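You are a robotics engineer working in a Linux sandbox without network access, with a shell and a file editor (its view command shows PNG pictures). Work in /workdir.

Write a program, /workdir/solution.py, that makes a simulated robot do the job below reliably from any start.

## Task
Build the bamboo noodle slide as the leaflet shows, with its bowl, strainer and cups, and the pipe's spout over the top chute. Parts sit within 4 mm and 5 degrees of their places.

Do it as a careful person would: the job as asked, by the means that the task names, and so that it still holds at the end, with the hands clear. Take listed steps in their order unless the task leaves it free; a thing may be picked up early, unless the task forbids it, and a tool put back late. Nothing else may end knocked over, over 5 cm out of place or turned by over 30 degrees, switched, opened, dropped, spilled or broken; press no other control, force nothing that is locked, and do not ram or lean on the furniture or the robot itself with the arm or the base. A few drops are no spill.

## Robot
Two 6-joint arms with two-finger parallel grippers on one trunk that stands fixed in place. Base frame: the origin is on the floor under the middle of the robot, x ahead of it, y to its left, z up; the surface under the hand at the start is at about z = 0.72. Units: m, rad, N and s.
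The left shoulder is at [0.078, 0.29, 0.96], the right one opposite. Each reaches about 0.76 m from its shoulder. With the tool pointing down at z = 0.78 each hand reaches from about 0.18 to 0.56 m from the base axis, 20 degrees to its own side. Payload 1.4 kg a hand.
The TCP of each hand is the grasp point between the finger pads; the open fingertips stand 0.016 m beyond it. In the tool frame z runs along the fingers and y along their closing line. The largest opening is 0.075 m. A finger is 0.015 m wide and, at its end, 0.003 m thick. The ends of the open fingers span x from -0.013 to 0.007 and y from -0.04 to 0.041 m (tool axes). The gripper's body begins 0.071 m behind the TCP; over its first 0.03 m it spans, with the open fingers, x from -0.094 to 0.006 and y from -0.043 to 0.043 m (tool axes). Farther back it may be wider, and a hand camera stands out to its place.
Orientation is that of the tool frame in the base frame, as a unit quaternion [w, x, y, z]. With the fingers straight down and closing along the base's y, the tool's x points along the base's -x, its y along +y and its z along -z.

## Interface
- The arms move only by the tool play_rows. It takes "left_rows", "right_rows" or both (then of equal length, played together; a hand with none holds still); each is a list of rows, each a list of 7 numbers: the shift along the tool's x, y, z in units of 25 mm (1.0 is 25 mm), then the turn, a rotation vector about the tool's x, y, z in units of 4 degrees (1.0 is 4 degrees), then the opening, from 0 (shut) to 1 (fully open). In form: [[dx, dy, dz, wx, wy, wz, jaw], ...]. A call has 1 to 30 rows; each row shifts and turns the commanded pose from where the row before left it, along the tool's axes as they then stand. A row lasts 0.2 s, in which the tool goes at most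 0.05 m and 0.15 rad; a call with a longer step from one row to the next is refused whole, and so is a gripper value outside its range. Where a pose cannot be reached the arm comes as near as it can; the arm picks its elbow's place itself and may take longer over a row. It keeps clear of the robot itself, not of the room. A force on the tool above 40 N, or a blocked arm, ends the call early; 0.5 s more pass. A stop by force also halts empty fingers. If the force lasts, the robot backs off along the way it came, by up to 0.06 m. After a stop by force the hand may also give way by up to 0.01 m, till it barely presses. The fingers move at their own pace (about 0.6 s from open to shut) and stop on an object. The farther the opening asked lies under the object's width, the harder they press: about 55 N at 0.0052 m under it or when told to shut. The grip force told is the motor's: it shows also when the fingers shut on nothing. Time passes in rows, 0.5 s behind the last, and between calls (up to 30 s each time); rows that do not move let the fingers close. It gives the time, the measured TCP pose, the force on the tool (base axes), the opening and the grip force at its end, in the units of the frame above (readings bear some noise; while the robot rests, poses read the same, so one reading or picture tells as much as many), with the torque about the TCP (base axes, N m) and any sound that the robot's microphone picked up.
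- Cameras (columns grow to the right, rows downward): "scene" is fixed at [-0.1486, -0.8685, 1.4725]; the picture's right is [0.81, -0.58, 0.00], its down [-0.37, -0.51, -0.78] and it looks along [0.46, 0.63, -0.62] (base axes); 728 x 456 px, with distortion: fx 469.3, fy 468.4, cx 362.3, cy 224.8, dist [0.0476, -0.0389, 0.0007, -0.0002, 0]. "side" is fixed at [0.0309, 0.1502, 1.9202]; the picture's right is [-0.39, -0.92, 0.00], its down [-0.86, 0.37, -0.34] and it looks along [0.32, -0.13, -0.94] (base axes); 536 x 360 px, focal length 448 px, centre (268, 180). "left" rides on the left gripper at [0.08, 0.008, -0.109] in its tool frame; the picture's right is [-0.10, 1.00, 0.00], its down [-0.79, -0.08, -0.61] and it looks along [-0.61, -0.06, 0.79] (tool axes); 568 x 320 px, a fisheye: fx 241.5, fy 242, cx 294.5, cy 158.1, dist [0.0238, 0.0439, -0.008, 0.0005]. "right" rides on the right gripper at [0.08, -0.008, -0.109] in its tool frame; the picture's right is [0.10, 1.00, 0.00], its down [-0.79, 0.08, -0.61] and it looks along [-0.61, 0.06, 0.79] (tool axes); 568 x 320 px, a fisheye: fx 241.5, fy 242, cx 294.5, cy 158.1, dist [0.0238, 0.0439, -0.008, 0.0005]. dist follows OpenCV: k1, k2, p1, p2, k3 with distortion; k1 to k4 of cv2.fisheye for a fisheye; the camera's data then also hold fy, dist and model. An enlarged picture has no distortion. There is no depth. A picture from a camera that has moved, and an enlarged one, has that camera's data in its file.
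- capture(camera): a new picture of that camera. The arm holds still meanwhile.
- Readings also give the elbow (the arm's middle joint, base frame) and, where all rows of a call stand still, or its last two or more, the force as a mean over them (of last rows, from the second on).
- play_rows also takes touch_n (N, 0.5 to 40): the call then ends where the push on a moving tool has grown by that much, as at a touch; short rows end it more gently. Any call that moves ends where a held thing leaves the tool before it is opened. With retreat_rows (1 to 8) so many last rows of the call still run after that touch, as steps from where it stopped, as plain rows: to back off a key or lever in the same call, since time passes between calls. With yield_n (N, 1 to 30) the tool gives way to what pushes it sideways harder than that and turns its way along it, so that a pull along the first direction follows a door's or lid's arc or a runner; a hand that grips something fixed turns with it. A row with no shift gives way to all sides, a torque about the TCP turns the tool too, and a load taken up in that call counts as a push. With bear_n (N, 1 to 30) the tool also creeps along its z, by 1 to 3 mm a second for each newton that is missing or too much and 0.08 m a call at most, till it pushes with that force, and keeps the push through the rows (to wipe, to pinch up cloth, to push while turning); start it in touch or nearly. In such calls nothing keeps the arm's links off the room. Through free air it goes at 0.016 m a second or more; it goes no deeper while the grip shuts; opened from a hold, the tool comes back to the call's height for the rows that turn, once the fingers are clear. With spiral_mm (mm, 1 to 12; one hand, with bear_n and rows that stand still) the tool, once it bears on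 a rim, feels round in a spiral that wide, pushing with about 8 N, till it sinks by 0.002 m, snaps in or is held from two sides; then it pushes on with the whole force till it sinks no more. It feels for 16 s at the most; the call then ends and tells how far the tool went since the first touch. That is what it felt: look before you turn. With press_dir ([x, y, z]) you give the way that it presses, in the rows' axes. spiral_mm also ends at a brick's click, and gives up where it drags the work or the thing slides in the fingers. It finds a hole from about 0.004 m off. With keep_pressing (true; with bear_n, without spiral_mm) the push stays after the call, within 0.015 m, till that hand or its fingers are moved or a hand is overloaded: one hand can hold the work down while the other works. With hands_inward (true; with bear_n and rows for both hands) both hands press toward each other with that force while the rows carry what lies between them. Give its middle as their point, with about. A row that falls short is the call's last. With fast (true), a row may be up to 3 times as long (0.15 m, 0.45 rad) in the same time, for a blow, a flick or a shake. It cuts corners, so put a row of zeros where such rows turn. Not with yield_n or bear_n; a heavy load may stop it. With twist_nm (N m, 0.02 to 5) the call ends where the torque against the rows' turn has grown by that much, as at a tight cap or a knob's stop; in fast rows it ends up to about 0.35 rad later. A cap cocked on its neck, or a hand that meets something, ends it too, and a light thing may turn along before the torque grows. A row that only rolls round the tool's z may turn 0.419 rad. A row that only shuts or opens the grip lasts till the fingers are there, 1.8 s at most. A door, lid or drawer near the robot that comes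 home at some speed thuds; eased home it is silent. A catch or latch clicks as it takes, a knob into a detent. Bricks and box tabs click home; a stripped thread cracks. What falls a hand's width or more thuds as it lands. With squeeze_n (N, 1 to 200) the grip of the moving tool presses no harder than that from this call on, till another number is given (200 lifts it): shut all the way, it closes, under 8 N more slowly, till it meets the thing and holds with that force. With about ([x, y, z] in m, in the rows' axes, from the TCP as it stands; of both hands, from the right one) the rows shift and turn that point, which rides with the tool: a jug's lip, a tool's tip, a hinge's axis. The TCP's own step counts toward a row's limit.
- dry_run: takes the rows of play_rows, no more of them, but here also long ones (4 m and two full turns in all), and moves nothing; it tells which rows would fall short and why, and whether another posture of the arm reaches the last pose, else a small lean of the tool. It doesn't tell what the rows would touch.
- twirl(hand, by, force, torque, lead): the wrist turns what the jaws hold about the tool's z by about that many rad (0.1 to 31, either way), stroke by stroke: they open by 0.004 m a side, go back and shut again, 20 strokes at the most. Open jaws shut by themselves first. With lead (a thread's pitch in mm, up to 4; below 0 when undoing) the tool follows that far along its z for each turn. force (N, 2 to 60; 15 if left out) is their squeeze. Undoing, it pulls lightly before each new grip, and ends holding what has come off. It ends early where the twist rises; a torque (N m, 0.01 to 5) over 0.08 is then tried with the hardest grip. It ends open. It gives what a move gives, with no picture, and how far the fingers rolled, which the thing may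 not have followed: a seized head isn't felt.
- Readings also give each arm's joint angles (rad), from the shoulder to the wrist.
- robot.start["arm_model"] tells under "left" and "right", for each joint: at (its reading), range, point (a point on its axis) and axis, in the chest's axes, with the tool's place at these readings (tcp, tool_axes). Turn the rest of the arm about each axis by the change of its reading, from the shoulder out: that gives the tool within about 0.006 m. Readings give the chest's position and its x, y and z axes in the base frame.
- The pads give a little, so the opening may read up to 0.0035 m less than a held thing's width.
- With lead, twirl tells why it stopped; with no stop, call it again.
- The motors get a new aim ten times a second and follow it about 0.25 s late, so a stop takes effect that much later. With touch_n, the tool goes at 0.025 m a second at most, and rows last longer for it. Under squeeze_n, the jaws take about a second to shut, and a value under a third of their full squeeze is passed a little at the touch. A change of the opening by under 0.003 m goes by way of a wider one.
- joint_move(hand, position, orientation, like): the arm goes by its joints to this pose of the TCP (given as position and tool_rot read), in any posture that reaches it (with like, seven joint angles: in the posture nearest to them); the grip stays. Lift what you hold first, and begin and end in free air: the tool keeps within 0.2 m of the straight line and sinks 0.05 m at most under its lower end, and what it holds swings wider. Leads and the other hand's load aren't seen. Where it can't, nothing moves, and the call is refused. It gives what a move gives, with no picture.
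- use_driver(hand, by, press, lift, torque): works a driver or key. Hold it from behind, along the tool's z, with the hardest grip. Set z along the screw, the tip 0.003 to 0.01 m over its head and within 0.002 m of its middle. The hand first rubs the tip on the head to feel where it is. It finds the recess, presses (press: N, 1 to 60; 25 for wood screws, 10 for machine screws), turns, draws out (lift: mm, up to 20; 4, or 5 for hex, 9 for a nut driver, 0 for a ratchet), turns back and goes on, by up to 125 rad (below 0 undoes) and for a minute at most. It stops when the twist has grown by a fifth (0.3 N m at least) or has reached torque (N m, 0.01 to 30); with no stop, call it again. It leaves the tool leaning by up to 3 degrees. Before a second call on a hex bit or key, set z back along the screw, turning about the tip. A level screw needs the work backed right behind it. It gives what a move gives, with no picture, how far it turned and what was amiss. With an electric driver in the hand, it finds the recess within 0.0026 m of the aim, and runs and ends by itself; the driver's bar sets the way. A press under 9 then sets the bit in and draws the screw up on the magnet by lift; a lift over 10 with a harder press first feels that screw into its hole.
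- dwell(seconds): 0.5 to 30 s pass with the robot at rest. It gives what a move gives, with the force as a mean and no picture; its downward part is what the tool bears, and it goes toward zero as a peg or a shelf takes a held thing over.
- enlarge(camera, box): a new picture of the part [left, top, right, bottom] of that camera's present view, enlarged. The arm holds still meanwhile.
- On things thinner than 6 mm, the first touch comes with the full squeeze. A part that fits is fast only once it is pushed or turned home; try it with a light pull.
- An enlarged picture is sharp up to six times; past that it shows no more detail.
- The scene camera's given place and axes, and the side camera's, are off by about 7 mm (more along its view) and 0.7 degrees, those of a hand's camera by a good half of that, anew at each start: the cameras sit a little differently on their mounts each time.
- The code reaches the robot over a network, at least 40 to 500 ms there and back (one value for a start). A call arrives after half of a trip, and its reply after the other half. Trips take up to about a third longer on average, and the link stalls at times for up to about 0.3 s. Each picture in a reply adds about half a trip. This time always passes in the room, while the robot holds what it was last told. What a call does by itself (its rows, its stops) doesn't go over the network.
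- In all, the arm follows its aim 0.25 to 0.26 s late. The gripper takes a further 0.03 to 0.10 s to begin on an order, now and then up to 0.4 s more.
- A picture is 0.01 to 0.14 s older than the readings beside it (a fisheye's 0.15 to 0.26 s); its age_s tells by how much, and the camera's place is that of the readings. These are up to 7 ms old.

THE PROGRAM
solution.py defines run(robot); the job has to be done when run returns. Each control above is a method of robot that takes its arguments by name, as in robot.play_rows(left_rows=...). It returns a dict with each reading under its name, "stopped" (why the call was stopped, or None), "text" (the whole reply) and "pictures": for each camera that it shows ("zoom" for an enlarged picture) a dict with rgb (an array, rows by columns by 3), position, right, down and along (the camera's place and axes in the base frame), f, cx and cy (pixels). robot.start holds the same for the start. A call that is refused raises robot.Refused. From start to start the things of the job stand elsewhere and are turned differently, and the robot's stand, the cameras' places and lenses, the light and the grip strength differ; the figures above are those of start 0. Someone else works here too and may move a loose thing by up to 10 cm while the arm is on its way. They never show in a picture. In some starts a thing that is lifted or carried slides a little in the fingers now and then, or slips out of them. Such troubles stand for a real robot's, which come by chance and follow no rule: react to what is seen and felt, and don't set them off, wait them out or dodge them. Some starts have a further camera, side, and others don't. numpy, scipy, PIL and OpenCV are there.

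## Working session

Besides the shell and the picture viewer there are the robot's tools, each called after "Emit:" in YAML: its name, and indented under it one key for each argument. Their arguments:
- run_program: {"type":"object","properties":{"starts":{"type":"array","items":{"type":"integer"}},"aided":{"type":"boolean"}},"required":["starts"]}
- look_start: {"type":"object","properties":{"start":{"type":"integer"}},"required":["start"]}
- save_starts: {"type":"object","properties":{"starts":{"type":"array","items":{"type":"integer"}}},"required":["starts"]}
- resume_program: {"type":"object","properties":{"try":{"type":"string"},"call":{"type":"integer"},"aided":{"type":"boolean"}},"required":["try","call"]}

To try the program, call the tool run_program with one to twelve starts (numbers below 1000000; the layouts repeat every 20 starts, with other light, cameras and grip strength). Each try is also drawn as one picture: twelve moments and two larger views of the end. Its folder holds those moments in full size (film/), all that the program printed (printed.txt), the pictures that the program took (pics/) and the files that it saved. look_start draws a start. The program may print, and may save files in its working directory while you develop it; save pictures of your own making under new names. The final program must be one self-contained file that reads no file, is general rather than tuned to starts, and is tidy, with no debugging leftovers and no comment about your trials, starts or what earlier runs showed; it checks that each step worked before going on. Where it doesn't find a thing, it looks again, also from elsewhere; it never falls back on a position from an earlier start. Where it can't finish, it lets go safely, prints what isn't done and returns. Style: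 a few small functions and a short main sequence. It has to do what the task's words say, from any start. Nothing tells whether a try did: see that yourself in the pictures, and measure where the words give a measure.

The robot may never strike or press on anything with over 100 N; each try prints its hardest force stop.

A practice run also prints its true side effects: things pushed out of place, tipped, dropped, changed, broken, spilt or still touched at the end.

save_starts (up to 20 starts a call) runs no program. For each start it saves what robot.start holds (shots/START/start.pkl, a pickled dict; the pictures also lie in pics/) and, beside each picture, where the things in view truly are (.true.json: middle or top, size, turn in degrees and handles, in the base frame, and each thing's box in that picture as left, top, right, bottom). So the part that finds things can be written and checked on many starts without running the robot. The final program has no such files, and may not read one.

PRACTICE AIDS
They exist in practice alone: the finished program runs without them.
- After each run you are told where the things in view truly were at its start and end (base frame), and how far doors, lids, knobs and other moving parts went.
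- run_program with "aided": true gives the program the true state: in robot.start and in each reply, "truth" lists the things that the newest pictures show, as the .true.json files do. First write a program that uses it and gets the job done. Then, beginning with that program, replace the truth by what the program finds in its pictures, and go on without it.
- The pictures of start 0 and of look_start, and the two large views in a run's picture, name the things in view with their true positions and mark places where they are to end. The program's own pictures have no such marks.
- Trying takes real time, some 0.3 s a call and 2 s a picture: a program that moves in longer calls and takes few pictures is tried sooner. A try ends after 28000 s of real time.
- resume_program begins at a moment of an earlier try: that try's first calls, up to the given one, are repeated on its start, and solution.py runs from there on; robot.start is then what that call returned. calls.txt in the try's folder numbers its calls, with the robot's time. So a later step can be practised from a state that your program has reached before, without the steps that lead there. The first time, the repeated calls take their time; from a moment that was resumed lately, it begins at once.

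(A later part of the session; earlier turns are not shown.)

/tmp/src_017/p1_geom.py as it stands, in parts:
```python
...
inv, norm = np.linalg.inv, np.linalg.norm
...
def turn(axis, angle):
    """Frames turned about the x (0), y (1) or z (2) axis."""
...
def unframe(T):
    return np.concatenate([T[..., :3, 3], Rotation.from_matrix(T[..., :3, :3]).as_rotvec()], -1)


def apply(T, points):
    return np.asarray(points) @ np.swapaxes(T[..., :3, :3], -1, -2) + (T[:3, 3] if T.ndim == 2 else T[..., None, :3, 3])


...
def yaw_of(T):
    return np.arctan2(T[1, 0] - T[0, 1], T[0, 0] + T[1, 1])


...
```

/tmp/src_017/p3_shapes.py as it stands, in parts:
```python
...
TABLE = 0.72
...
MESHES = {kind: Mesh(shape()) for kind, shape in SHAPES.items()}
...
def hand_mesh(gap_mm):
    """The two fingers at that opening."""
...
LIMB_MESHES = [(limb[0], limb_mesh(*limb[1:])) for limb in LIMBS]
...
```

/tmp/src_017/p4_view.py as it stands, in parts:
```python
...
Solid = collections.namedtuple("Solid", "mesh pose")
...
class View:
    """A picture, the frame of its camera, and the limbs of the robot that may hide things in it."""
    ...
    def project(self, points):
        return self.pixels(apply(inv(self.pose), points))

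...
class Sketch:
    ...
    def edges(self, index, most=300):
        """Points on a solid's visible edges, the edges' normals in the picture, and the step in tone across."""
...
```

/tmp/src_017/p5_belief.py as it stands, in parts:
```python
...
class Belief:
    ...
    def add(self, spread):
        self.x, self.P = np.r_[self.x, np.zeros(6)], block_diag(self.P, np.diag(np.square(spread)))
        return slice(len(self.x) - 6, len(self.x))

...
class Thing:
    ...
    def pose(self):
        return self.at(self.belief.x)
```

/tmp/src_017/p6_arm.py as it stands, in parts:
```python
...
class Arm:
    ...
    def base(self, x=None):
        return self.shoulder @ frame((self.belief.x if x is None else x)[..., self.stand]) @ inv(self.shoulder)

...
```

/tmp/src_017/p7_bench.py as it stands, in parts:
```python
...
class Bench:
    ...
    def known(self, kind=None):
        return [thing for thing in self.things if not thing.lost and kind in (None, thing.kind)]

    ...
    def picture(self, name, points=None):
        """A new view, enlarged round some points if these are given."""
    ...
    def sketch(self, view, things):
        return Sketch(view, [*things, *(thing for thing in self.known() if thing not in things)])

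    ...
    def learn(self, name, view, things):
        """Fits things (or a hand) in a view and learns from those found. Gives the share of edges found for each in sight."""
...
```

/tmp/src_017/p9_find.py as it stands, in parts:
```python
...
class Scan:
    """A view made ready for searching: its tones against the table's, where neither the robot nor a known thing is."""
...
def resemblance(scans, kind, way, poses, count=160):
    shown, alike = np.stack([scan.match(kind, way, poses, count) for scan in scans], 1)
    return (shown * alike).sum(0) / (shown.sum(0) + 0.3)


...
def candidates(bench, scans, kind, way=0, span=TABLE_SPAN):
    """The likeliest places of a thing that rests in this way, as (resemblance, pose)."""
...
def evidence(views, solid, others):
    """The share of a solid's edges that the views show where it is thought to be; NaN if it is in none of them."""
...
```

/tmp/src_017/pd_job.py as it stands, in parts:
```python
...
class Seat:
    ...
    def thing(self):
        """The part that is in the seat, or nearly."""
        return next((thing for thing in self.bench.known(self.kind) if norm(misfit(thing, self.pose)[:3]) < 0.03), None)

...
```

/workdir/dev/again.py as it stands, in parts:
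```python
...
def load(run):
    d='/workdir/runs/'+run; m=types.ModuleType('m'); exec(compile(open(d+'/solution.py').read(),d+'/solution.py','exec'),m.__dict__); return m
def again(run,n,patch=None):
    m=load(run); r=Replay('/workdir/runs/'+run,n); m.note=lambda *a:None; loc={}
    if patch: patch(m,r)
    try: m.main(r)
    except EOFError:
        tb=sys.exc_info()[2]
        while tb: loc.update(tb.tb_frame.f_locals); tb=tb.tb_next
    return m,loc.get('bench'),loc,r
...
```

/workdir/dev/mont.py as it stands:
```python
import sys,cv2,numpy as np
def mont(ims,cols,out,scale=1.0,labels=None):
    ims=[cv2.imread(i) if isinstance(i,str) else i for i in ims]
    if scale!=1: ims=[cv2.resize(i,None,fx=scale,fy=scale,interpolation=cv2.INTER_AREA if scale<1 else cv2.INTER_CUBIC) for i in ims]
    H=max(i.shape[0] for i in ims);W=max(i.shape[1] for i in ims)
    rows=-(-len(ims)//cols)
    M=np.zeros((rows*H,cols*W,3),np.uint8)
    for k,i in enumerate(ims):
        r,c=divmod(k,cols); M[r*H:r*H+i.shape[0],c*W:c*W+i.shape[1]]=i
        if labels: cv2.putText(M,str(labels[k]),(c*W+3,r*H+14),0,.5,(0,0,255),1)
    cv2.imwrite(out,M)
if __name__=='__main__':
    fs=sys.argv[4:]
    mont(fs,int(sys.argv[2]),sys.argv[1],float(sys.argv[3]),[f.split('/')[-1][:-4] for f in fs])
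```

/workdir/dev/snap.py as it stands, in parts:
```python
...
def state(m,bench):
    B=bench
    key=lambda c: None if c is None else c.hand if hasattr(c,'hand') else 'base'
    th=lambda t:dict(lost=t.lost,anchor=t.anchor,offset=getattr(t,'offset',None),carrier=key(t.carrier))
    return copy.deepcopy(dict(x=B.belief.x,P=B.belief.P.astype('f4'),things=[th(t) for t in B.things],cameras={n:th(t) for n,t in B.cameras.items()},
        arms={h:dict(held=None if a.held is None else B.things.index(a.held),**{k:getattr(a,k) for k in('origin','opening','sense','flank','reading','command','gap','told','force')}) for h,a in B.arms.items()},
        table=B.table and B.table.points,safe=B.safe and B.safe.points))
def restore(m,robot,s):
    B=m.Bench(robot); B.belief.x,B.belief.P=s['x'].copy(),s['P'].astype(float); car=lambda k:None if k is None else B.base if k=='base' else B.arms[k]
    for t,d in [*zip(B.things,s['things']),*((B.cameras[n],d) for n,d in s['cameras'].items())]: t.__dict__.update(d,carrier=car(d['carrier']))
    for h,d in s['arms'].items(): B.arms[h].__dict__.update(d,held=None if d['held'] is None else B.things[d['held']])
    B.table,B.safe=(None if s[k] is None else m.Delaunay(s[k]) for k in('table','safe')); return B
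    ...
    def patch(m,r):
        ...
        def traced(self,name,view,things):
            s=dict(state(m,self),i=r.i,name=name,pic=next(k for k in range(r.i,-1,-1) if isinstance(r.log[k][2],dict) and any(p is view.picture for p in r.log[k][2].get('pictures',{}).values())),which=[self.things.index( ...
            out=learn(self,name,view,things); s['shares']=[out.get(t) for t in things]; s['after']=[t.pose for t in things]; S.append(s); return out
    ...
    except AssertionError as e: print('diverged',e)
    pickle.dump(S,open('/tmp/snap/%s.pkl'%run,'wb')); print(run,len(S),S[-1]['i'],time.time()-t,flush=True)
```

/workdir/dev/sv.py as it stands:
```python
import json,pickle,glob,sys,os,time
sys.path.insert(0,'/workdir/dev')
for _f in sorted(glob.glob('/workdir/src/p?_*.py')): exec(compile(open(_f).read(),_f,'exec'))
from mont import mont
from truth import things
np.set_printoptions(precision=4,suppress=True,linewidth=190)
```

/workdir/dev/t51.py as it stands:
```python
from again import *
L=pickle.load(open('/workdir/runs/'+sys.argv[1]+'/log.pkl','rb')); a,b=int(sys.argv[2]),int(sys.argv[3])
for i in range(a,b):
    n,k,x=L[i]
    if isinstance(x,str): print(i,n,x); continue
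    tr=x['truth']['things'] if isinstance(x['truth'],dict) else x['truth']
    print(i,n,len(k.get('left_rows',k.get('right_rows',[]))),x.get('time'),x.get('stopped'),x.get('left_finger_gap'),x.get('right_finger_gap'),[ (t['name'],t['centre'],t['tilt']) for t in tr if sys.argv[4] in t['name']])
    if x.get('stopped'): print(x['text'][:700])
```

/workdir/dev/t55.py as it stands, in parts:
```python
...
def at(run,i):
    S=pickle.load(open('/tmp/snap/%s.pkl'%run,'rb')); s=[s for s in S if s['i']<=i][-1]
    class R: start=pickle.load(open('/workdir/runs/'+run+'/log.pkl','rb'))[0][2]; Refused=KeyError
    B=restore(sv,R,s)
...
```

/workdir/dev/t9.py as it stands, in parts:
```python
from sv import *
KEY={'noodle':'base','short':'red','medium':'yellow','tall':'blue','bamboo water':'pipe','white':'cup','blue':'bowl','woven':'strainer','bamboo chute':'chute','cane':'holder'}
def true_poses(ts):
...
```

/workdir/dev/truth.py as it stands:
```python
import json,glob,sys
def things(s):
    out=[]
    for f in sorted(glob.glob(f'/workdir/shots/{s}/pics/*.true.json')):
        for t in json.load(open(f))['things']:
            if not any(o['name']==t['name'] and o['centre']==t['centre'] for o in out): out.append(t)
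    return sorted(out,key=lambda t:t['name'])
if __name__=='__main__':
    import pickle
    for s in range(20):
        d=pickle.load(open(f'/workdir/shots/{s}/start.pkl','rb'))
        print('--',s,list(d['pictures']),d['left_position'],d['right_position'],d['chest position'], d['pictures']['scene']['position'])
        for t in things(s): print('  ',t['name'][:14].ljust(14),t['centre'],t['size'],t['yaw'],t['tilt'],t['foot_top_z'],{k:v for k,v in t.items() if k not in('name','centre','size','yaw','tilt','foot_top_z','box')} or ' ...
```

```bash
cd /workdir/dev; cat > t56.py <<'E'
"""views of the first stock-taking of runs -> /tmp/first/RUN.pkl (state after, views)"""
from again import *
from snap import state
import os
os.makedirs('/tmp/first',exist_ok=True)
for run in sys.argv[1:]:
    class Done(Exception): pass
    def patch(m,r):
        seek=m.seek
        def traced(bench,views,thing):
            if thing.kind=='holder':
                bl=lambda v:[(next((k for k,(l,mm) in enumerate(m.LIMB_MESHES) if mm is s.mesh),None),s.pose) for s in v.blockers]
                pickle.dump(dict(s=state(m,bench),start=r.start,views=[(v.picture,v.pose,bl(v)) for v in views]),open('/tmp/first/%s.pkl'%run,'wb')); raise Done
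            seek(bench,views,thing)
        m.seek=traced
    try: again(run,99999,patch)
    except Done: print(run,flush=True)
E
cat > t57.py <<'E'
import sv
from t9 import *
from snap import restore
sv.note=lambda *a:None
def first(run):
    d=pickle.load(open('/tmp/first/%s.pkl'%run,'rb'))
    class R: start=d['start']; Refused=KeyError
    B=restore(sv,R,d['s']); views=[View(p,T,[Solid(hand_mesh(75) if k is None else LIMB_MESHES[k][1],P) for k,P in bl]) for p,T,bl in d['views']]
    TP=true_poses(things(int(run.split('start')[1])%20)); C=B.base.pose@inv([T for k,T in TP if k=='base'][0])
    return B,views,[(k,C@T) for k,T in TP]
if __name__=='__main__':
  for run in sys.argv[1:]:
    B,views,TP=first(run); H=[T for k,T in TP if k=='holder'][0]; H[2,3]=TABLE
    scans=[Scan(v,B.known()) for v in views]; t=time.time()
    print(run,'true',[ (resemblance(scans,'holder',0,(H@turn(2,a))[None]).round(2),round(evidence(views,Solid(MESHES['holder'],H@turn(2,a)),B.known()),2)) for a in (0,np.pi)])
    for s,T in candidates(B,scans,'holder'): print('   %.2f'%s,unframe(inv(H)@T)[[0,1,5]]*[1e3,1e3,57.3],round(evidence(views,Solid(MESHES['holder'],T),B.known()),2))
    print(time.time()-t,flush=True)
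E
cat /tmp/s1.txt /tmp/s2.txt | grep 017; export OMP_NUM_THREADS=1; python t56.py 017_start117 017_start105 017_start110 017_start118 017_start119 017_start104 015_start36 015_start38 016_start63; python t57.py 017_start117 017_start105 017_start110 017_start118 017_start119 017_start104 015_start36 015_start38 016_start63
```

```text
017_start117 1066 755 350.1116578578949
017_start115 827 558 136.58644080162048
017_start111 1014 680 202.00035047531128
017_start118 1018 684 266.824501991272
017_start117
017_start105
017_start110
017_start118
017_start119
017_start104
015_start36
015_start38
016_start63
017_start117 true [(array([0.45]), np.float32(0.56)), (array([0.36]), np.float32(0.53))]
   0.54 [515.5272 281.534  -22.3855] 0.19
   0.53 [551.5066 280.4917 169.2274] 0.24
   0.53 [535.8328 282.2866  -1.7312] 0.24
   0.53 [510.8383 284.5461 147.5522] 0.17
   0.53 [511.6839 282.9269 147.3684] 0.17
4.541504859924316
017_start105 true [(array([0.42]), np.float32(0.54)), (array([0.34]), np.float32(0.51))]
   0.59 [568.1087 -84.723  129.5834] 0.14
   0.59 [574.9683 -54.2077 129.1711] 0.13
   0.59 [585.4463 -28.0938 130.8332] 0.16
   0.58 [586.0524  18.7469 128.4548] 0.17
   0.57 [548.2324 -22.5392  -4.2197] 0.22
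4.970214605331421
017_start110 true [(array([0.45]), np.float32(0.53)), (array([0.39]), np.float32(0.51))]
   0.56 [-963.315  -157.5882 -179.5005] 0.22
   0.55 [-962.7284 -105.9369 -179.2205] 0.21
   0.54 [-964.5403 -200.6665 -179.5023] 0.21
   0.54 [-962.319  -144.2384   -1.3827] 0.22
   0.53 [-960.8472 -114.0537   -1.155 ] 0.23
5.143819808959961
017_start118 true [(array([0.47]), np.float32(0.59)), (array([0.42]), np.float32(0.56))]
   0.59 [ 323.6526 -218.7594   91.0822] 0.26
   0.59 [ 313.4937 -226.2933  -93.9444] 0.22
   0.59 [ 344.7277 -207.7406   96.7275] 0.25
   0.58 [ 343.3856 -237.1041  131.7336] 0.2
   0.58 [ 296.1618 -250.5587   69.2507] 0.22
4.146464586257935
017_start119 true [(array([0.51]), np.float32(0.54)), (array([0.46]), np.float32(0.48))]
   0.60 [ 194.9597 -351.9706  -89.8627] 0.26
   0.58 [ 168.0939 -350.1115  -91.2225] 0.26
   0.57 [ 201.8633 -351.4294   90.7772] 0.27
   0.52 [ 148.2406 -354.6179   51.9843] 0.19
   0.52 [ 1.1049 -1.9103 -0.3854] 0.53
3.3289642333984375
017_start104 true [(array([0.58]), np.float32(0.52)), (array([0.47]), np.float32(0.5))]
   0.59 [-1.9645 -0.1703 -0.7287] 0.51
   0.56 [ 327.8432 -357.196    74.6523] 0.21
   0.54 [ 304.8767 -357.1462   80.7609] 0.22
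   0.54 [ 256.7938 -377.0758   49.7752] 0.18
   0.52 [ 138.7455 -351.1902  -70.6424] 0.19
4.788739919662476
015_start36 true [(array([0.41]), np.float32(0.5)), (array([0.32]), np.float32(0.49))]
   0.53 [574.1855 285.2071 119.6641] 0.19
   0.52 [565.6575 268.5835 128.4442] 0.16
   0.52 [546.41   273.4409  -0.1394] 0.27
   0.52 [545.5006 271.2293   0.1435] 0.25
   0.52 [561.0793 266.9489 172.2329] 0.25
4.435885667800903
015_start38 true [(array([0.41]), np.float32(0.51)), (array([0.35]), np.float32(0.47))]
   0.51 [-578.2458 -319.2927   83.9046] 0.19
   0.51 [-579.9293 -319.2783   83.5958] 0.2
   0.50 [-573.1624 -320.361   -82.2153] 0.22
   0.49 [-621.9989 -327.5939  -84.4956] 0.2
   0.49 [-619.3843 -327.4357   95.1113] 0.23
4.88559889793396
016_start63 true [(array([0.43]), np.float32(0.43)), (array([0.33]), np.float32(0.42))]
   0.57 [ 172.0533 -409.2325   83.9311] 0.21
   0.56 [ 138.7888 -416.6815   71.4315] 0.19
   0.55 [  54.8025 -403.6577   89.8918] 0.22
   0.55 [  77.3942 -406.1082   89.8401] 0.19
   0.55 [  25.755  -400.8117   87.1594] 0.21
5.762570858001709
```

```bash
cd /workdir/dev; cat /tmp/s1.txt /tmp/s2.txt | grep 017; ps aux | grep snap.py | head -3; grep -E "^(67[5-9]|68[0-9]|71[3-9]|72[0-5]) " ../runs/017_start117/notes.txt | cut -c1-150; python t51.py 017_start117 674 690 pipe | cut -c1-200;  python t51.py 017_start117 716 726 pipe | cut -c1-200
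```

```text
017_start117 1066 755 350.1116578578949
017_start115 827 558 136.58644080162048
017_start102 655 473 204.17751288414001
017_start112 859 564 250.45630598068237
017_start111 1014 680 202.00035047531128
017_start118 1018 684 266.824501991272
017_start107 674 448 216.70251893997192
017_start113 933 642 251.24348759651184
agent    10508  0.0  0.0   4320  2684 ?        S    00:01   0:00 grep snap.py
675 1142s    see side pipe 0.40
675 1142s released pipe [-1.3 -0.7 0.3 | -0.1 -0.3 -0.4]
679 1142s    see left hand 0.76
679 1142s    see right hand 0.76
679 1142s    see scene base 0.34
679 1142s    see side base 0.83
679 1142s    see left base 0.30
679 1142s    see right base 0.40
679 1142s move pipe left 3.28 [-4.0 -1.6 137.3 | -166.4 -31.9 -42.4] True
683 1157s    see left pipe 0.21
683 1157s    see left pipe 0.19
683 1157s SETBACK the pipe is not where it was
687 1157s    see left hand 0.94
687 1157s    see right hand 0.85
687 1157s    see scene base 0.40
687 1157s    see side base 0.83
687 1157s    see left base 0.48
687 1157s    see right base 0.55
689 1157s sighted pipe [0.25  0.004 0.72 ] 1 0.179
713 1157s sighted pipe [ 0.414 -0.636  0.732] 6.12e-17 0.488
713 1157s sought 0 pipe [ 0.412 -0.636  0.732]
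713 1157s move pipe right 12 [-1.6 -13.4 44.1 | -58.4 65.8 67.7] False
717 1194s    see right pipe 0.32
717 1194s    see right pipe 0.30
717 1194s SETBACK the pipe is not where it was
721 1194s    see left hand 0.71
721 1194s    see right
721 1194s    see scene base 0.39
721 1194s    see side base 0.83
721 1194s    see left base 0.42
721 1194s    see right base 0.62
723 1194s sighted pipe [ 0.252 -0.001  0.72 ] 1 0.745
725 1194s sought 0 pipe [ 0.252 -0.001  0.72 ]
725 1194s move pipe left 6.51 [-2.6 -1.2 161.8 | -167.3 -37.6 -34.7] True
674 enlarge 0 None None None None [('bamboo water pipe', [0.27, 0.019, 0.838], 0)]
675 enlarge 0 None None None None [('bamboo water pipe', [0.27, 0.019, 0.838], 0)]
676 capture 0 None None None None [('bamboo water pipe', [0.27, 0.019, 0.838], 0)]
677 capture 0 None None None None [('bamboo water pipe', [0.27, 0.019, 0.838], 0)]
678 capture 0 None None None None [('bamboo water pipe', [0.27, 0.019, 0.838], 0)]
679 capture 0 None None None None [('bamboo water pipe', [0.27, 0.019, 0.838], 0)]
680 play_rows 22 1151.5 None 0.0387 0.0385 [('bamboo water pipe', [0.27, 0.019, 0.838], 0)]
681 joint_move 0 1152.3 None 0.0387 0.0385 [('bamboo water pipe', [0.27, 0.019, 0.838], 0)]
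682 play_rows 21 1157.2 None 0.0387 0.0385 [('bamboo water pipe', [0.27, 0.019, 0.838], 0)]
683 capture 0 None None None None [('bamboo water pipe', [0.27, 0.019, 0.838], 0)]
684 capture 0 None None None None [('bamboo water pipe', [0.27, 0.019, 0.838], 0)]
685 capture 0 None None None None [('bamboo water pipe', [0.27, 0.019, 0.838], 0)]
686 capture 0 None None None None [('bamboo water pipe', [0.27, 0.019, 0.838], 0)]
687 capture 0 None None None None [('bamboo water pipe', [0.27, 0.019, 0.838], 0)]
688 enlarge 0 None None None None [('bamboo water pipe', [0.27, 0.019, 0.838], 0)]
689 enlarge 0 None None None None [('bamboo water pipe', [0.27, 0.019, 0.838], 0)]
716 play_rows 17 1194.1 None 0.0387 0.0385 [('bamboo water pipe', [0.27, 0.019, 0.838], 0)]
717 capture 0 None None None None [('bamboo water pipe', [0.27, 0.019, 0.838], 0)]
718 capture 0 None None None None [('bamboo water pipe', [0.27, 0.019, 0.838], 0)]
719 capture 0 None None None None [('bamboo water pipe', [0.27, 0.019, 0.838], 0)]
720 capture 0 None None None None [('bamboo water pipe', [0.27, 0.019, 0.838], 0)]
721 capture 0 None None None None [('bamboo water pipe', [0.27, 0.019, 0.838], 0)]
722 enlarge 0 None None None None [('bamboo water pipe', [0.27, 0.019, 0.838], 0)]
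723 enlarge 0 None None None None [('bamboo water pipe', [0.27, 0.019, 0.838], 0)]
724 enlarge 0 None None None None [('bamboo water pipe', [0.27, 0.019, 0.838], 0)]
725 enlarge 0 None None None None [('bamboo water pipe', [0.27, 0.019, 0.838], 0)]
```

```bash
cd /workdir/dev; cat > t58.py <<'E'
"""shows learn() calls from snapshots: RUN call,call,... -> /tmp/v.png (prior in magenta)"""
import sv
from t9 import *
from snap import restore
sv.note=lambda *a:None
def learns(run,calls):
    S=pickle.load(open('/tmp/snap/%s.pkl'%run,'rb')); L=pickle.load(open('/workdir/runs/'+run+'/log.pkl','rb'))
    class R: start=L[0][2]; Refused=KeyError
    seen=set()
    for s in S:
        if s['i'] in calls and (s['pic'],s['name']) not in seen:
            seen.add((s['pic'],s['name'])); B=restore(sv,R,s); pic=list(L[s['pic']][2]['pictures'].values())[0]
            yield s,B,B.view(s['name'],pic),[B.arms[k] if isinstance(k,str) else B.things[k] for k in s['which']]
if __name__=='__main__':
    ims=[]
    for a in sys.argv[1:]:
        run,calls=a.split(':')
        for s,B,view,ths in learns('017_start'+run if len(run)==3 else run,list(map(int,calls.split(',')))):
            im=view.picture['rgb'][:,:,::-1].copy(); k=640/im.shape[1]; im=cv2.resize(im,None,fx=k,fy=k,interpolation=cv2.INTER_CUBIC); sk=B.sketch(view,ths)
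            for i,t in enumerate(ths):
                for u in view.project(apply(t.pose,sk.edges(i,400)[0])): cv2.circle(im,tuple(np.round((u+.5)*k-.5).astype(int)),0,(255,0,255),-1)
            cv2.putText(im,'%s %d %s %s'%(run,s['i'],s['name'],' '.join('-' if x is None else '%.2f'%x for x in s['shares'])),(5,15),0,.5,(0,255,255),1)
            ims.append(cv2.copyMakeBorder(im[:440],0,max(0,440-im.shape[0]),0,0,0))
    ims+=[0*ims[0]]*(len(ims)%2); cv2.imwrite('/tmp/v.png',np.vstack([np.hstack(ims[i:i+2]) for i in range(0,len(ims),2)]))
E
python t58.py 117:683,354,355; grep -E "^(35[3-5]) " ../runs/017_start117/notes.txt | cut -c1-150 | tail -8;  grep -E "^(11[0-9]|12[0-3]) " ../runs/017_start115/notes.txt | cut -c1-150 | tail -32
```

```text
353 709s    see right yellow 0.41
353 709s    see left yellow 0.36
353 709s in hand yellow 2 5 0.69 0.7 0.62 0.28 0.34 0.698
353 709s    see right yellow 0.67
353 709s    see left yellow 0.72
353 709s slid [-0.2 0.1 0.9 | 0.4 -0.4 0.1]
355 712s    see right yellow 0.75 yellow 0.63
355 712s SETBACK the yellow or the base does not show where it should be
113 236s    see scene base 0.69
113 236s    see side base 0.63
113 236s    see right bowl 0.64
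113 236s    see scene bowl 0.60
113 236s    see side bowl 0.97
113 236s    see right bowl 0.63
113 236s    see scene bowl 0.65
113 236s    see side bowl 0.98
113 236s    see right bowl 0.55
113 236s    see scene bowl 0.64
113 236s    see side bowl 0.99
113 236s    see right bowl 0.37
113 236s    see scene bowl 0.23
113 236s    see side bowl 0.15
113 236s    see right bowl 0.20
113 236s    see scene bowl 0.25
113 236s    see side bowl 1.00
113 236s in hand bowl 3 5 0.73 0.75 0.69 0.21 0.44 0.753
113 236s    see right bowl 0.64
113 236s    see scene bowl 0.66
113 236s    see side bowl 0.97
113 236s slid [-2.2 0.3 1.2 | 2.3 0.3 3.4]
115 240s    see right base 0.66 bowl 0.47
115 240s ran up bowl [0.0 4.4 10.1 | 0.6 0.5 0.0] [0. 0.]
117 244s    see right base 0.69 bowl 0.21
119 244s    see scene base 0.64 bowl 0.39
119 244s    see left base 0.54 bowl 0.42
119 244s ran up bowl [-1.6 2.8 2.9 | 0.5 1.1 -0.0] [-0.  -1.8]
121 248s    see right base 0.74 bowl 0.27
123 248s    see scene base 0.68 bowl 0.30
123 248s    see left base 0.57 bowl 0.32
123 248s SETBACK the bowl or the base does not show where it should be
```

View /tmp/v.png

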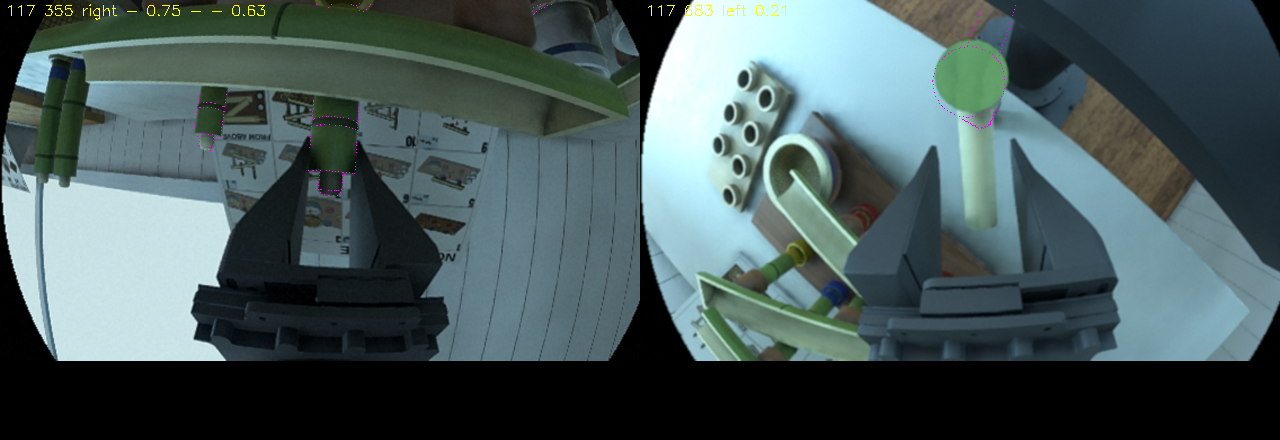

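```bash
cd /workdir/dev; cat > t59.py <<'E'
"""belief vs truth for one kind over calls: RUN kind name a b"""
from t58 import *
run,kind,name,a,b=sys.argv[1:6]; run='017_start'+run if len(run)==3 else run
L=pickle.load(open('/workdir/runs/'+run+'/log.pkl','rb'))
for s,B,view,ths in learns(run,range(int(a),int(b))):
    for t,sh,T in zip(ths,s['shares'],s['after']):
        if getattr(t,'kind',0)==kind:
            tr=L[s['pic']][2]['truth']; tr=tr['things'] if isinstance(tr,dict) else tr; tr=[x for x in tr if name in x['name']]
            print(s['i'],s['name'],sh and round(float(sh),2),T[:3,3],'yaw %.0f tilt %.0f'%(np.degrees(yaw_of(T)),np.degrees(np.arccos(min(T[2,2],1)))),[(x['centre'],x['yaw'],x['tilt']) for x in tr])
E
python t59.py 117 pipe pipe 598 684 | awk 'NR%2==0'
```

```text
603 side 0.77 [ 0.4043 -0.345   0.7712] yaw 7 tilt 90 [([0.413, -0.466, 0.77], -166.0, 90)]
604 scene 0.73 [ 0.4043 -0.3449  0.7717] yaw 6 tilt 90 [([0.413, -0.466, 0.77], -166.0, 90)]
606 side 0.66 [ 0.4043 -0.345   0.7718] yaw 7 tilt 90 [([0.413, -0.466, 0.77], -166.0, 90)]
611 side 0.5 [0.3077 0.2062 0.7602] yaw -170 tilt 0 [([0.331, 0.214, 0.879], 24.0, 0)]
612 left 0.59 [0.308  0.2062 0.7613] yaw -170 tilt 0 [([0.331, 0.214, 0.879], 24.0, 0)]
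615 right 0.79 [0.3058 0.2117 0.7347] yaw -170 tilt 1 [([0.328, 0.218, 0.853], 24.0, 1)]
617 side 0.5 [0.306  0.2115 0.735 ] yaw -170 tilt 1 [([0.328, 0.218, 0.853], 24.0, 1)]
622 right 0.79 [0.3044 0.2121 0.7196] yaw -170 tilt 0 [([0.329, 0.221, 0.838], 25.0, 0)]
624 side 0.45 [0.3049 0.2121 0.7204] yaw -170 tilt 0 [([0.329, 0.221, 0.838], 25.0, 0)]
633 right 0.4 [0.3049 0.2122 0.7205] yaw -170 tilt 0 [([0.329, 0.221, 0.838], 25.0, 0)]
635 side 0.5 [0.3049 0.2122 0.7205] yaw -170 tilt 0 [([0.329, 0.221, 0.838], 25.0, 0)]
638 right 0.3 [0.304  0.2138 0.7205] yaw -173 tilt 0 [([0.329, 0.221, 0.838], 25.0, 0)]
640 side 0.47 [0.3047 0.2123 0.7205] yaw -173 tilt 0 [([0.329, 0.221, 0.838], 25.0, 0)]
646 side 0.44 [0.3048 0.2137 0.7623] yaw -172 tilt 0 [([0.329, 0.221, 0.88], 25.0, 0)]
647 right 0.42 [0.3052 0.2136 0.7628] yaw -172 tilt 0 [([0.329, 0.221, 0.88], 25.0, 0)]
649 side 0.48 [0.3053 0.2135 0.7628] yaw -172 tilt 0 [([0.329, 0.221, 0.88], 25.0, 0)]
653 side 0.46 [0.2517 0.0095 0.7612] yaw -162 tilt 1 [([0.27, 0.02, 0.877], 37.0, 1)]
654 scene 0.46 [0.2508 0.0098 0.7599] yaw -163 tilt 1 [([0.27, 0.02, 0.877], 37.0, 1)]
656 left 0.65 [0.2502 0.0097 0.7594] yaw -163 tilt 1 [([0.27, 0.02, 0.877], 37.0, 1)]
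659 right 0.32 [0.2478 0.0037 0.7315] yaw -160 tilt 0 [([0.269, 0.017, 0.848], 39.0, 1)]
661 scene 0.32 [0.2496 0.0031 0.7308] yaw -160 tilt 0 [([0.269, 0.017, 0.848], 39.0, 1)]
663 right 0.31 [0.2495 0.003  0.7308] yaw -160 tilt 0 [([0.269, 0.017, 0.848], 39.0, 1)]
665 side 0.48 [0.2495 0.003  0.7307] yaw -160 tilt 0 [([0.269, 0.017, 0.848], 39.0, 1)]
671 side 0.35 [0.2481 0.0043 0.72  ] yaw -161 tilt 0 [([0.27, 0.019, 0.838], 39.0, 0)]
672 scene 0.09 [0.249  0.0045 0.7189] yaw -161 tilt 0 [([0.27, 0.019, 0.838], 39.0, 0)]
674 left 0.69 [0.2491 0.0043 0.7184] yaw -161 tilt 1 [([0.27, 0.019, 0.838], 39.0, 0)]
683 left 0.21 [0.2491 0.0054 0.7203] yaw -161 tilt 0 [([0.27, 0.019, 0.838], 39.0, 0)]
```

```bash
cd /workdir/dev; python t59.py 115 bowl bowl 108 124;  python t58.py 115:115,117,119,121
```

```text
115 right 0.47 [0.6102 0.0541 0.7491] yaw 89 tilt 1 [([0.608, 0.051, 0.767], 42.0, 2)]
117 right 0.21 [0.6113 0.0517 0.7423] yaw 89 tilt 1 [([0.61, 0.051, 0.761], 42.0, 2)]
119 scene 0.39 [0.6119 0.052  0.7423] yaw 90 tilt 1 [([0.611, 0.051, 0.761], 42.0, 2)]
119 left 0.42 [0.6118 0.0531 0.7419] yaw 90 tilt 1 [([0.611, 0.051, 0.761], 42.0, 2)]
121 right 0.27 [0.6127 0.0532 0.7396] yaw 89 tilt 1 [([0.611, 0.052, 0.76], 42.0, 2)]
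123 scene 0.3 [0.6126 0.0532 0.7396] yaw 89 tilt 1 [([0.612, 0.052, 0.76], 42.0, 2)]
123 left 0.32 [0.6126 0.0532 0.7396] yaw 89 tilt 1 [([0.612, 0.052, 0.76], 42.0, 2)]
```

View /tmp/v.png

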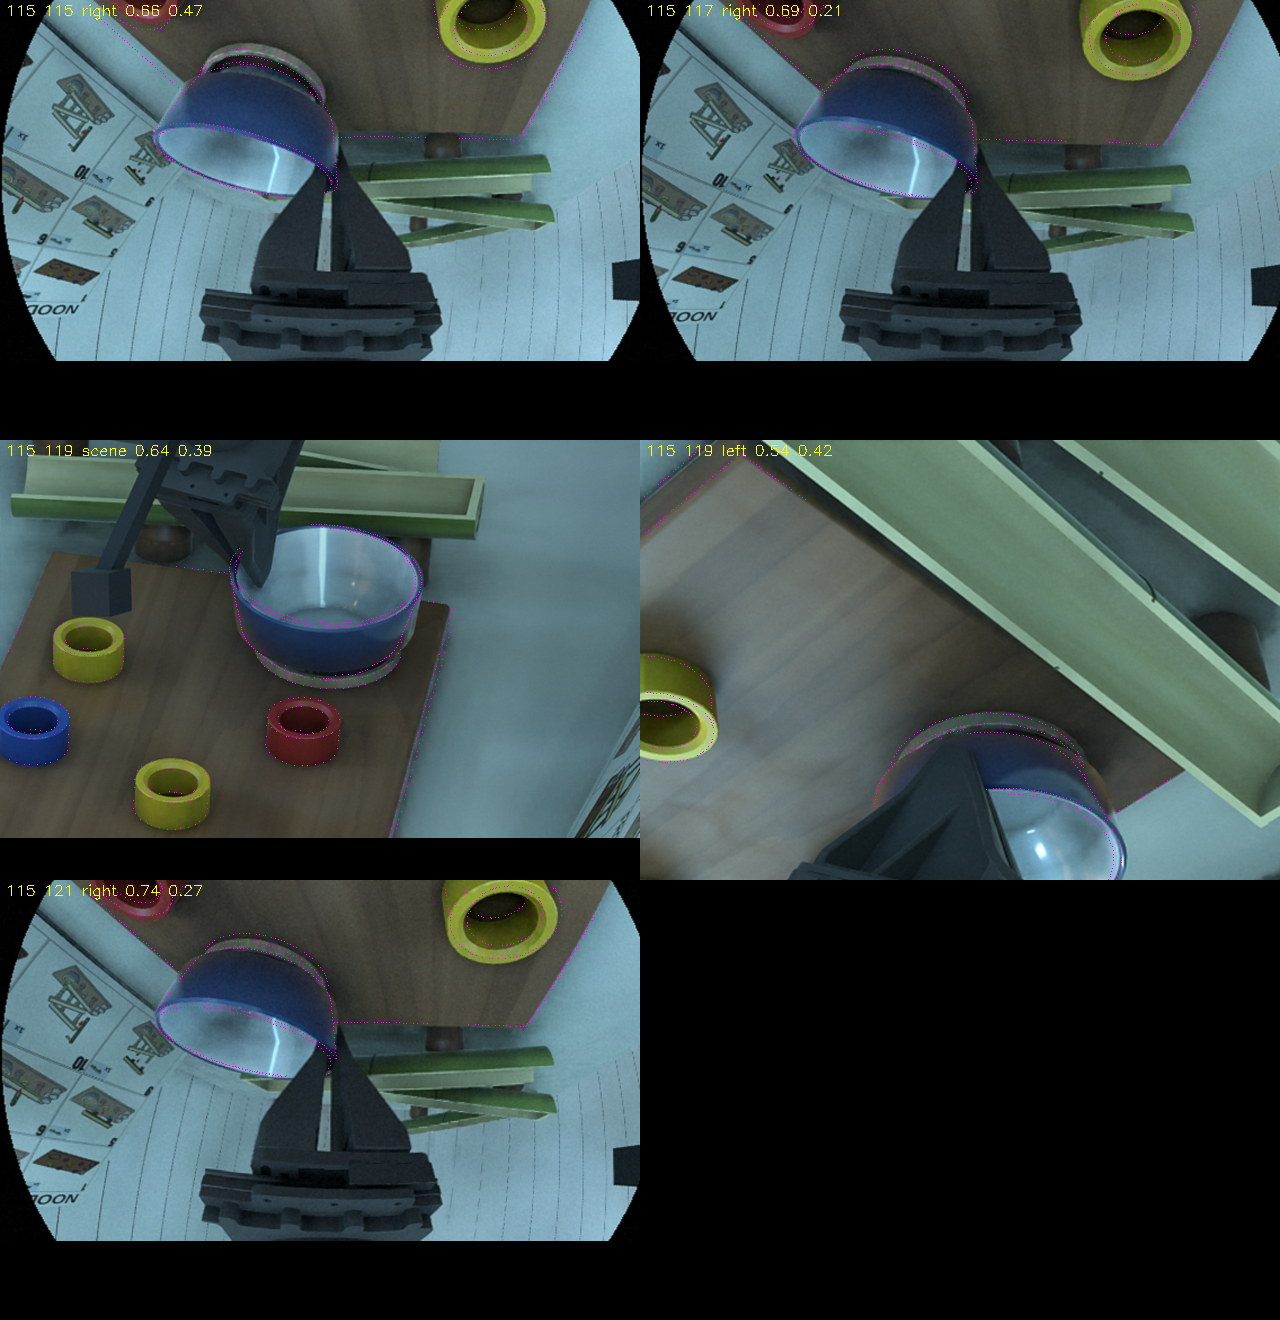

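```bash
cd /workdir; python - <<'E'
import re,glob,numpy as np,collections
D={"cup":5,"bowl":5,"strainer":8,"chute":11.5}; R=collections.defaultdict(list); N=collections.defaultdict(list)
for f in sorted(glob.glob('runs/017_*/notes.txt')):
    k=0
    for l in open(f):
        if ' see ' in l: continue
        m=re.search(r'ran up (\w+) \[(\S+) (\S+) (\S+)',l)
        if m: R[m[1],min(k,1)].append([float(m[2]),float(m[3]),float(m[4])-D.get(m[1],16)-(8 if k else 11)]); k+=1; kind=m[1]
        elif k: N[kind].append(k); k=0
for k in sorted(R): a=np.array(R[k]); print(k,len(a),'xy rms',np.sqrt((a[:,:2]**2).sum(1).mean()).round(1),'z',np.percentile(a[:,2],[0,25,50,75,100]).round(1))
for k in N: print(k,np.bincount(N[k]))
E
grep -v " see " runs/017_start112/notes.txt | awk '$1>=448 && $1<=470' | cut -c1-140;  grep -v " see " runs/017_start102/notes.txt | awk '$1>=380' | cut -c1-140; cd dev; python t51.py 017_start102 378 440 chute | grep -v -E "enlarge|capture" | sed 's/bamboo chute//g' | cut -c1-250
```

```text
('blue', 0) 24 xy rms 1.6 z [-4.9 -1.7 -0.7  0.1  2.6]
('blue', 1) 9 xy rms 1.2 z [-4.8 -3.1 -1.8 -0.3  1.2]
('bowl', 0) 13 xy rms 2.3 z [-5.9 -2.1 -1.6 -0.6 -0.4]
('bowl', 1) 15 xy rms 2.1 z [-10.1  -4.3  -2.1  -1.    0.4]
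('chute', 0) 39 xy rms 2.1 z [-11.   -4.8  -2.7  -1.1   3.4]
('chute', 1) 19 xy rms 1.5 z [-8.2 -5.8 -3.2 -1.4  1. ]
('cup', 0) 24 xy rms 2.2 z [-4.9 -1.8 -1.2 -0.4  0.9]
('cup', 1) 16 xy rms 1.2 z [-3.9 -2.6 -1.7 -0.5  0.4]
('pipe', 0) 9 xy rms 2.2 z [-5.7 -2.2 -1.9 -1.1  0.4]
('pipe', 1) 3 xy rms 0.7 z [-4.5 -3.6 -2.8 -2.2 -1.6]
('red', 0) 24 xy rms 1.7 z [-5.  -0.7  0.2  0.9  4.8]
('red', 1) 4 xy rms 1.1 z [-1.  -0.2  1.1  2.4  3.2]
('strainer', 0) 12 xy rms 2.1 z [-4.1 -2.8 -1.3 -0.3  0.2]
('strainer', 1) 6 xy rms 2.0 z [-2.3 -1.7 -0.8 -0.2  0.6]
('yellow', 0) 24 xy rms 1.6 z [-6.1 -0.9  0.1  0.9  1.4]
('yellow', 1) 4 xy rms 1.0 z [-2.3 -0.6  0.4  1.2  2.1]
cup [ 0 10 12  2]
bowl [0 4 4 4 1]
strainer [0 8 2 2]
red [ 0 20  4]
chute [ 0 21 17  1]
yellow [ 0 20  4]
blue [ 0 15  9]
pipe [0 6 3]
448 776s move pipe right 5.87 [0.4 0.2 130.1 | 39.9 -145.5 10.6] False
455 794s SETBACK the right arm does not reach there
459 794s move pipe right 8.1 [-7.6 1.8 154.9 | 13.4 115.4 -8.4] False
381 751s SETBACK the left arm was stopped: stopped in row 10 (left hand): the held thing left the tool; the commanded pose is now the measur
390 756s sighted chute [0.417 0.167 0.736] 0.156 0.203
392 756s sighted chute [0.415 0.17  0.736] 0.156 0.573
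394 756s sighted chute [0.425 0.172 0.736] 0.156 0.549
396 756s sighted chute [0.456 0.176 0.736] 0.156 0.684
396 756s sought 0 chute [0.456 0.176 0.736]
396 756s move chute left 8.26 [-43.4 -20.8 47.0 | 7.5 163.7 38.8] False
402 787s at grasp [1.7 1.5 -0.5 | -0.3 0.1 0.0]
403 788s gap 0.0058
407 791s in hand chute 3 5 0.68 0.7 0.64 0.62 0.36 0.698
407 791s slid [2.7 -1.2 1.2 | 3.8 -0.6 -1.7]
411 800s in hand chute 3 5 0.82 0.83 0.76 0.67 0.26 0.826
411 800s slid [-4.3 -0.1 -0.3 | 0.6 -0.6 0.2]
414 808s set chute [-1.4 -1.5 -1.2 | -0.2 0.0 -0.1] [-1.7  0.1  3. ]
417 812s released chute [-0.2 -0.2 -0.1 | 0.1 -0.2 -0.1]
421 812s move chute right 2.89 [-20.9 0.9 43.1 | -153.2 0.1 13.1] True
425 831s SETBACK the chute is not where it was
431 831s sighted chute [0.503 0.25  0.72 ] 1 0.846
431 831s sought 0 chute [0.503 0.25  0.72 ]
431 831s move chute left 6.08 [-54.5 2.2 43.5 | 13.0 151.8 45.3] True
438 860s at grasp [1.7 -0.5 -1.2 | 0.1 0.1 -0.0]
439 862s SETBACK the chute was not caught
445 866s stock cup 0.343
447 866s sighted chute [0.464 0.248 0.736] 0.156 0.245
449 866s sighted chute [0.462 0.25  0.736] 0.156 0.241
451 866s sighted chute [0.578 0.186 0.736] 0.156 0.402
453 866s sighted chute [0.499 0.233 0.736] 0.156 0.537
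455 866s sighted chute [0.499 0.232 0.736] 0.156 0.5
457 866s sighted chute [0.463 0.249 0.736] 0.156 0.223
459 866s sighted chute [0.462 0.251 0.736] 0.156 0.54
461 866s sighted chute [0.574 0.189 0.736] 0.156 0.402
463 866s sighted chute [0.498 0.233 0.736] 0.156 0.548
465 866s sighted chute [0.5   0.232 0.736] 0.156 0.597
465 866s sought 0 chute [0.5   0.232 0.736]
465 866s SETBACK no hand can bring the chute on the blue posts
469 866s stock cup 0.377
469 866s SETBACK no hand can bring the chute on the blue posts
473 866s stock cup 0.372
473 866s SETBACK no hand can bring the chute on the blue posts
378 play_rows 7 744.7 None 0.061 0.0385 [('', [0.434, -0.15, 0.81], 0), ('', [0.45, 0.185, 0.748], 0), ('', [0.51, -0.164, 0.86], 0)]
379 play_rows 1 746.5 None 0.042 0.0385 [('', [0.434, -0.15, 0.81], 0), ('', [0.45, 0.184, 0.749], 1), ('', [0.51, -0.164, 0.86], 0)]
380 play_rows 10 749.9 stopped in row 10 (left hand): the held thing left the tool; the commanded pose is now the measured one 0.0 0.0385 [('', [0.434, -0.15, 0.81], 0), ('', [0.447, 0.21, 0.74], 82), ('', [0.51, -0.164, 0.86], 0)]
time: 749.9
left_position: [0.4104, 0.1823, 0.8078]
left_tool_rot: [0.348, 0.086, 0.911, 0.201]
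left_contact_force: [-0.3, -0.3, -1.2]
left_wrist_torque: [-0.02, -0.03, 0.0]
left_finger_gap: 0.0
left_grip_force: 42.1
left_joint angles: [0.588, 0.41, 0.0, 2.262, -0.052, 2.248, 0.211]
left_elbow: [0.1639, 0.2299, 1.202]
right_position: [0.3326, -0.3668, 1.1435]
right_tool_rot: [0.298, -0.261, 0.917, -0.054]
right_contact_force: [0.7, -0.4, 0.0]
right_wrist_torque: [0.03, 0.04, 0.01]
right_finger_gap: 0.0385
right_grip_force: 0.0
right_joint angles: [-0.253, -0.202, 0.0, 1.401, 1.358, 1.37, -0.749]
right_elbow: [0.028, -0.2919, 1.2191]
left joints allow a turn about the tool's z of: [2.269, -1.
381 joint_move 0 751.0 None 0.0 0.0385 [('', [0.434, -0.15, 0.81], 0), ('', [0.447, 0.21, 0.74], 82), ('', [0.51, -0.164, 0.86], 0)]
382 play_rows 1 752.0 None 0.0 0.0385 [('', [0.434, -0.15, 0.81], 0), ('', [0.447, 0.21, 0.74], 82), ('', [0.51, -0.164, 0.86], 0)]
383 play_rows 1 753.3 None 0.018 0.0385 [('', [0.434, -0.15, 0.81], 0), ('', [0.447, 0.21, 0.74], 82), ('', [0.51, -0.164, 0.86], 0)]
384 play_rows 11 756.3 None 0.018 0.0385 [('', [0.434, -0.15, 0.81], 0), ('', [0.447, 0.21, 0.74], 82), ('', [0.51, -0.164, 0.86], 0)]
397 joint_move 0 775.0 None 0.018 0.0385 [('', [0.434, -0.15, 0.81], 0), ('', [0.447, 0.21, 0.74], 82), ('', [0.51, -0.164, 0.86], 0)]
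398 play_rows 21 780.1 None 0.024 0.0385 [('', [0.434, -0.15, 0.81], 0), ('', [0.447, 0.21, 0.74], 82), ('', [0.51, -0.164, 0.86], 0)]
400 play_rows 13 784.1 None 0.024 0.0385 [('', [0.434, -0.15, 0.81], 0), ('', [0.447, 0.21, 0.74], 82), ('', [0.51, -0.164, 0.86], 0)]
402 play_rows 7 786.9 None 0.024 0.0385 [('', [0.434, -0.15, 0.81], 0), ('', [0.447, 0.21, 0.74], 82), ('', [0.51, -0.164, 0.86], 0)]
403 play_rows 1 788.1 None 0.0058 0.0385 [('', [0.434, -0.15, 0.81], 0), ('', [0.45, 0.207, 0.742], 87), ('', [0.51, -0.164, 0.86], 0)]
404 play_rows 10 791.0 None 0.0058 0.0385 [('', [0.434, -0.15, 0.81], 0), ('', [0.448, 0.207, 0.781], 87), ('', [0.51, -0.164, 0.86], 0)]
408 play_rows 28 799.6 None 0.0058 0.0385 [('', [0.434, -0.15, 0.81], 0), ('', [0.468, 0.162, 0.787], 1), ('', [0.51, -0.164, 0.86], 0)]
412 play_rows 12 805.0 None 0.0058 0.0385 [('', [0.434, -0.15, 0.81], 0), ('', [0.469, 0.169, 0.763], 0), ('', [0.51, -0.164, 0.86], 0)]
414 play_rows 8 807.9 None 0.0058 0.0385 [('', [0.434, -0.15, 0.81], 0), ('', [0.468, 0.167, 0.749], 0), ('', [0.51, -0.164, 0.86], 0)]
415 play_rows 1 809.2 None 0.0238 0.0385 [('', [0.434, -0.15, 0.81], 0), ('', [0.468, 0.167, 0.748], 0), ('', [0.51, -0.164, 0.86], 0)]
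416 play_rows 11 812.2 None 0.0238 0.0385 [('', [0.434, -0.15, 0.81], 0), ('', [0.468, 0.167, 0.748], 0), ('', [0.51, -0.164, 0.86], 0)]
422 play_rows 16 824.2 None 0.0238 0.0385 [('', [0.434, -0.15, 0.81], 0), ('', [0.468, 0.167, 0.748], 0), ('', [0.51, -0.164, 0.86], 0)]
423 joint_move 0 825.3 None 0.0238 0.0385 [('', [0.434, -0.15, 0.81], 0), ('', [0.468, 0.167, 0.748], 0), ('', [0.51, -0.164, 0.86], 0)]
424 play_rows 23 830.8 None 0.0238 0.0605 [('', [0.434, -0.15, 0.81], 0), ('', [0.504, 0.254, 0.748], 0), ('', [0.51, -0.164, 0.86], 0)]
432 play_rows 23 847.9 None 0.0238 0.0605 [('', [0.434, -0.15, 0.81], 0), ('', [0.504, 0.254, 0.748], 0), ('', [0.51, -0.164, 0.86], 0)]
433 joint_move 0 849.0 None 0.0238 0.0605 [('', [0.434, -0.15, 0.81], 0), ('', [0.504, 0.254, 0.748], 0), ('', [0.51, -0.164, 0.86], 0)]
434 play_rows 18 853.4 None 0.0607 0.0605 [('', [0.434, -0.15, 0.81], 0), ('', [0.504, 0.254, 0.748], 0), ('', [0.51, -0.164, 0.86], 0)]
436 play_rows 13 857.5 None 0.0607 0.0605 [('', [0.434, -0.15, 0.81], 0), ('', [0.504, 0.254, 0.748], 0), ('', [0.51, -0.164, 0.86], 0)]
438 play_rows 7 860.2 None 0.0607 0.0605 [('', [0.434, -0.15, 0.81], 0), ('', [0.504, 0.254, 0.748], 0), ('', [0.51, -0.164, 0.86], 0)]
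439 play_rows 1 861.7 None 0.0144 0.0605 [('', [0.434, -0.15, 0.81], 0), ('', [0.507, 0.255, 0.754], 37), ('', [0.51, -0.164, 0.86], 0)]
```

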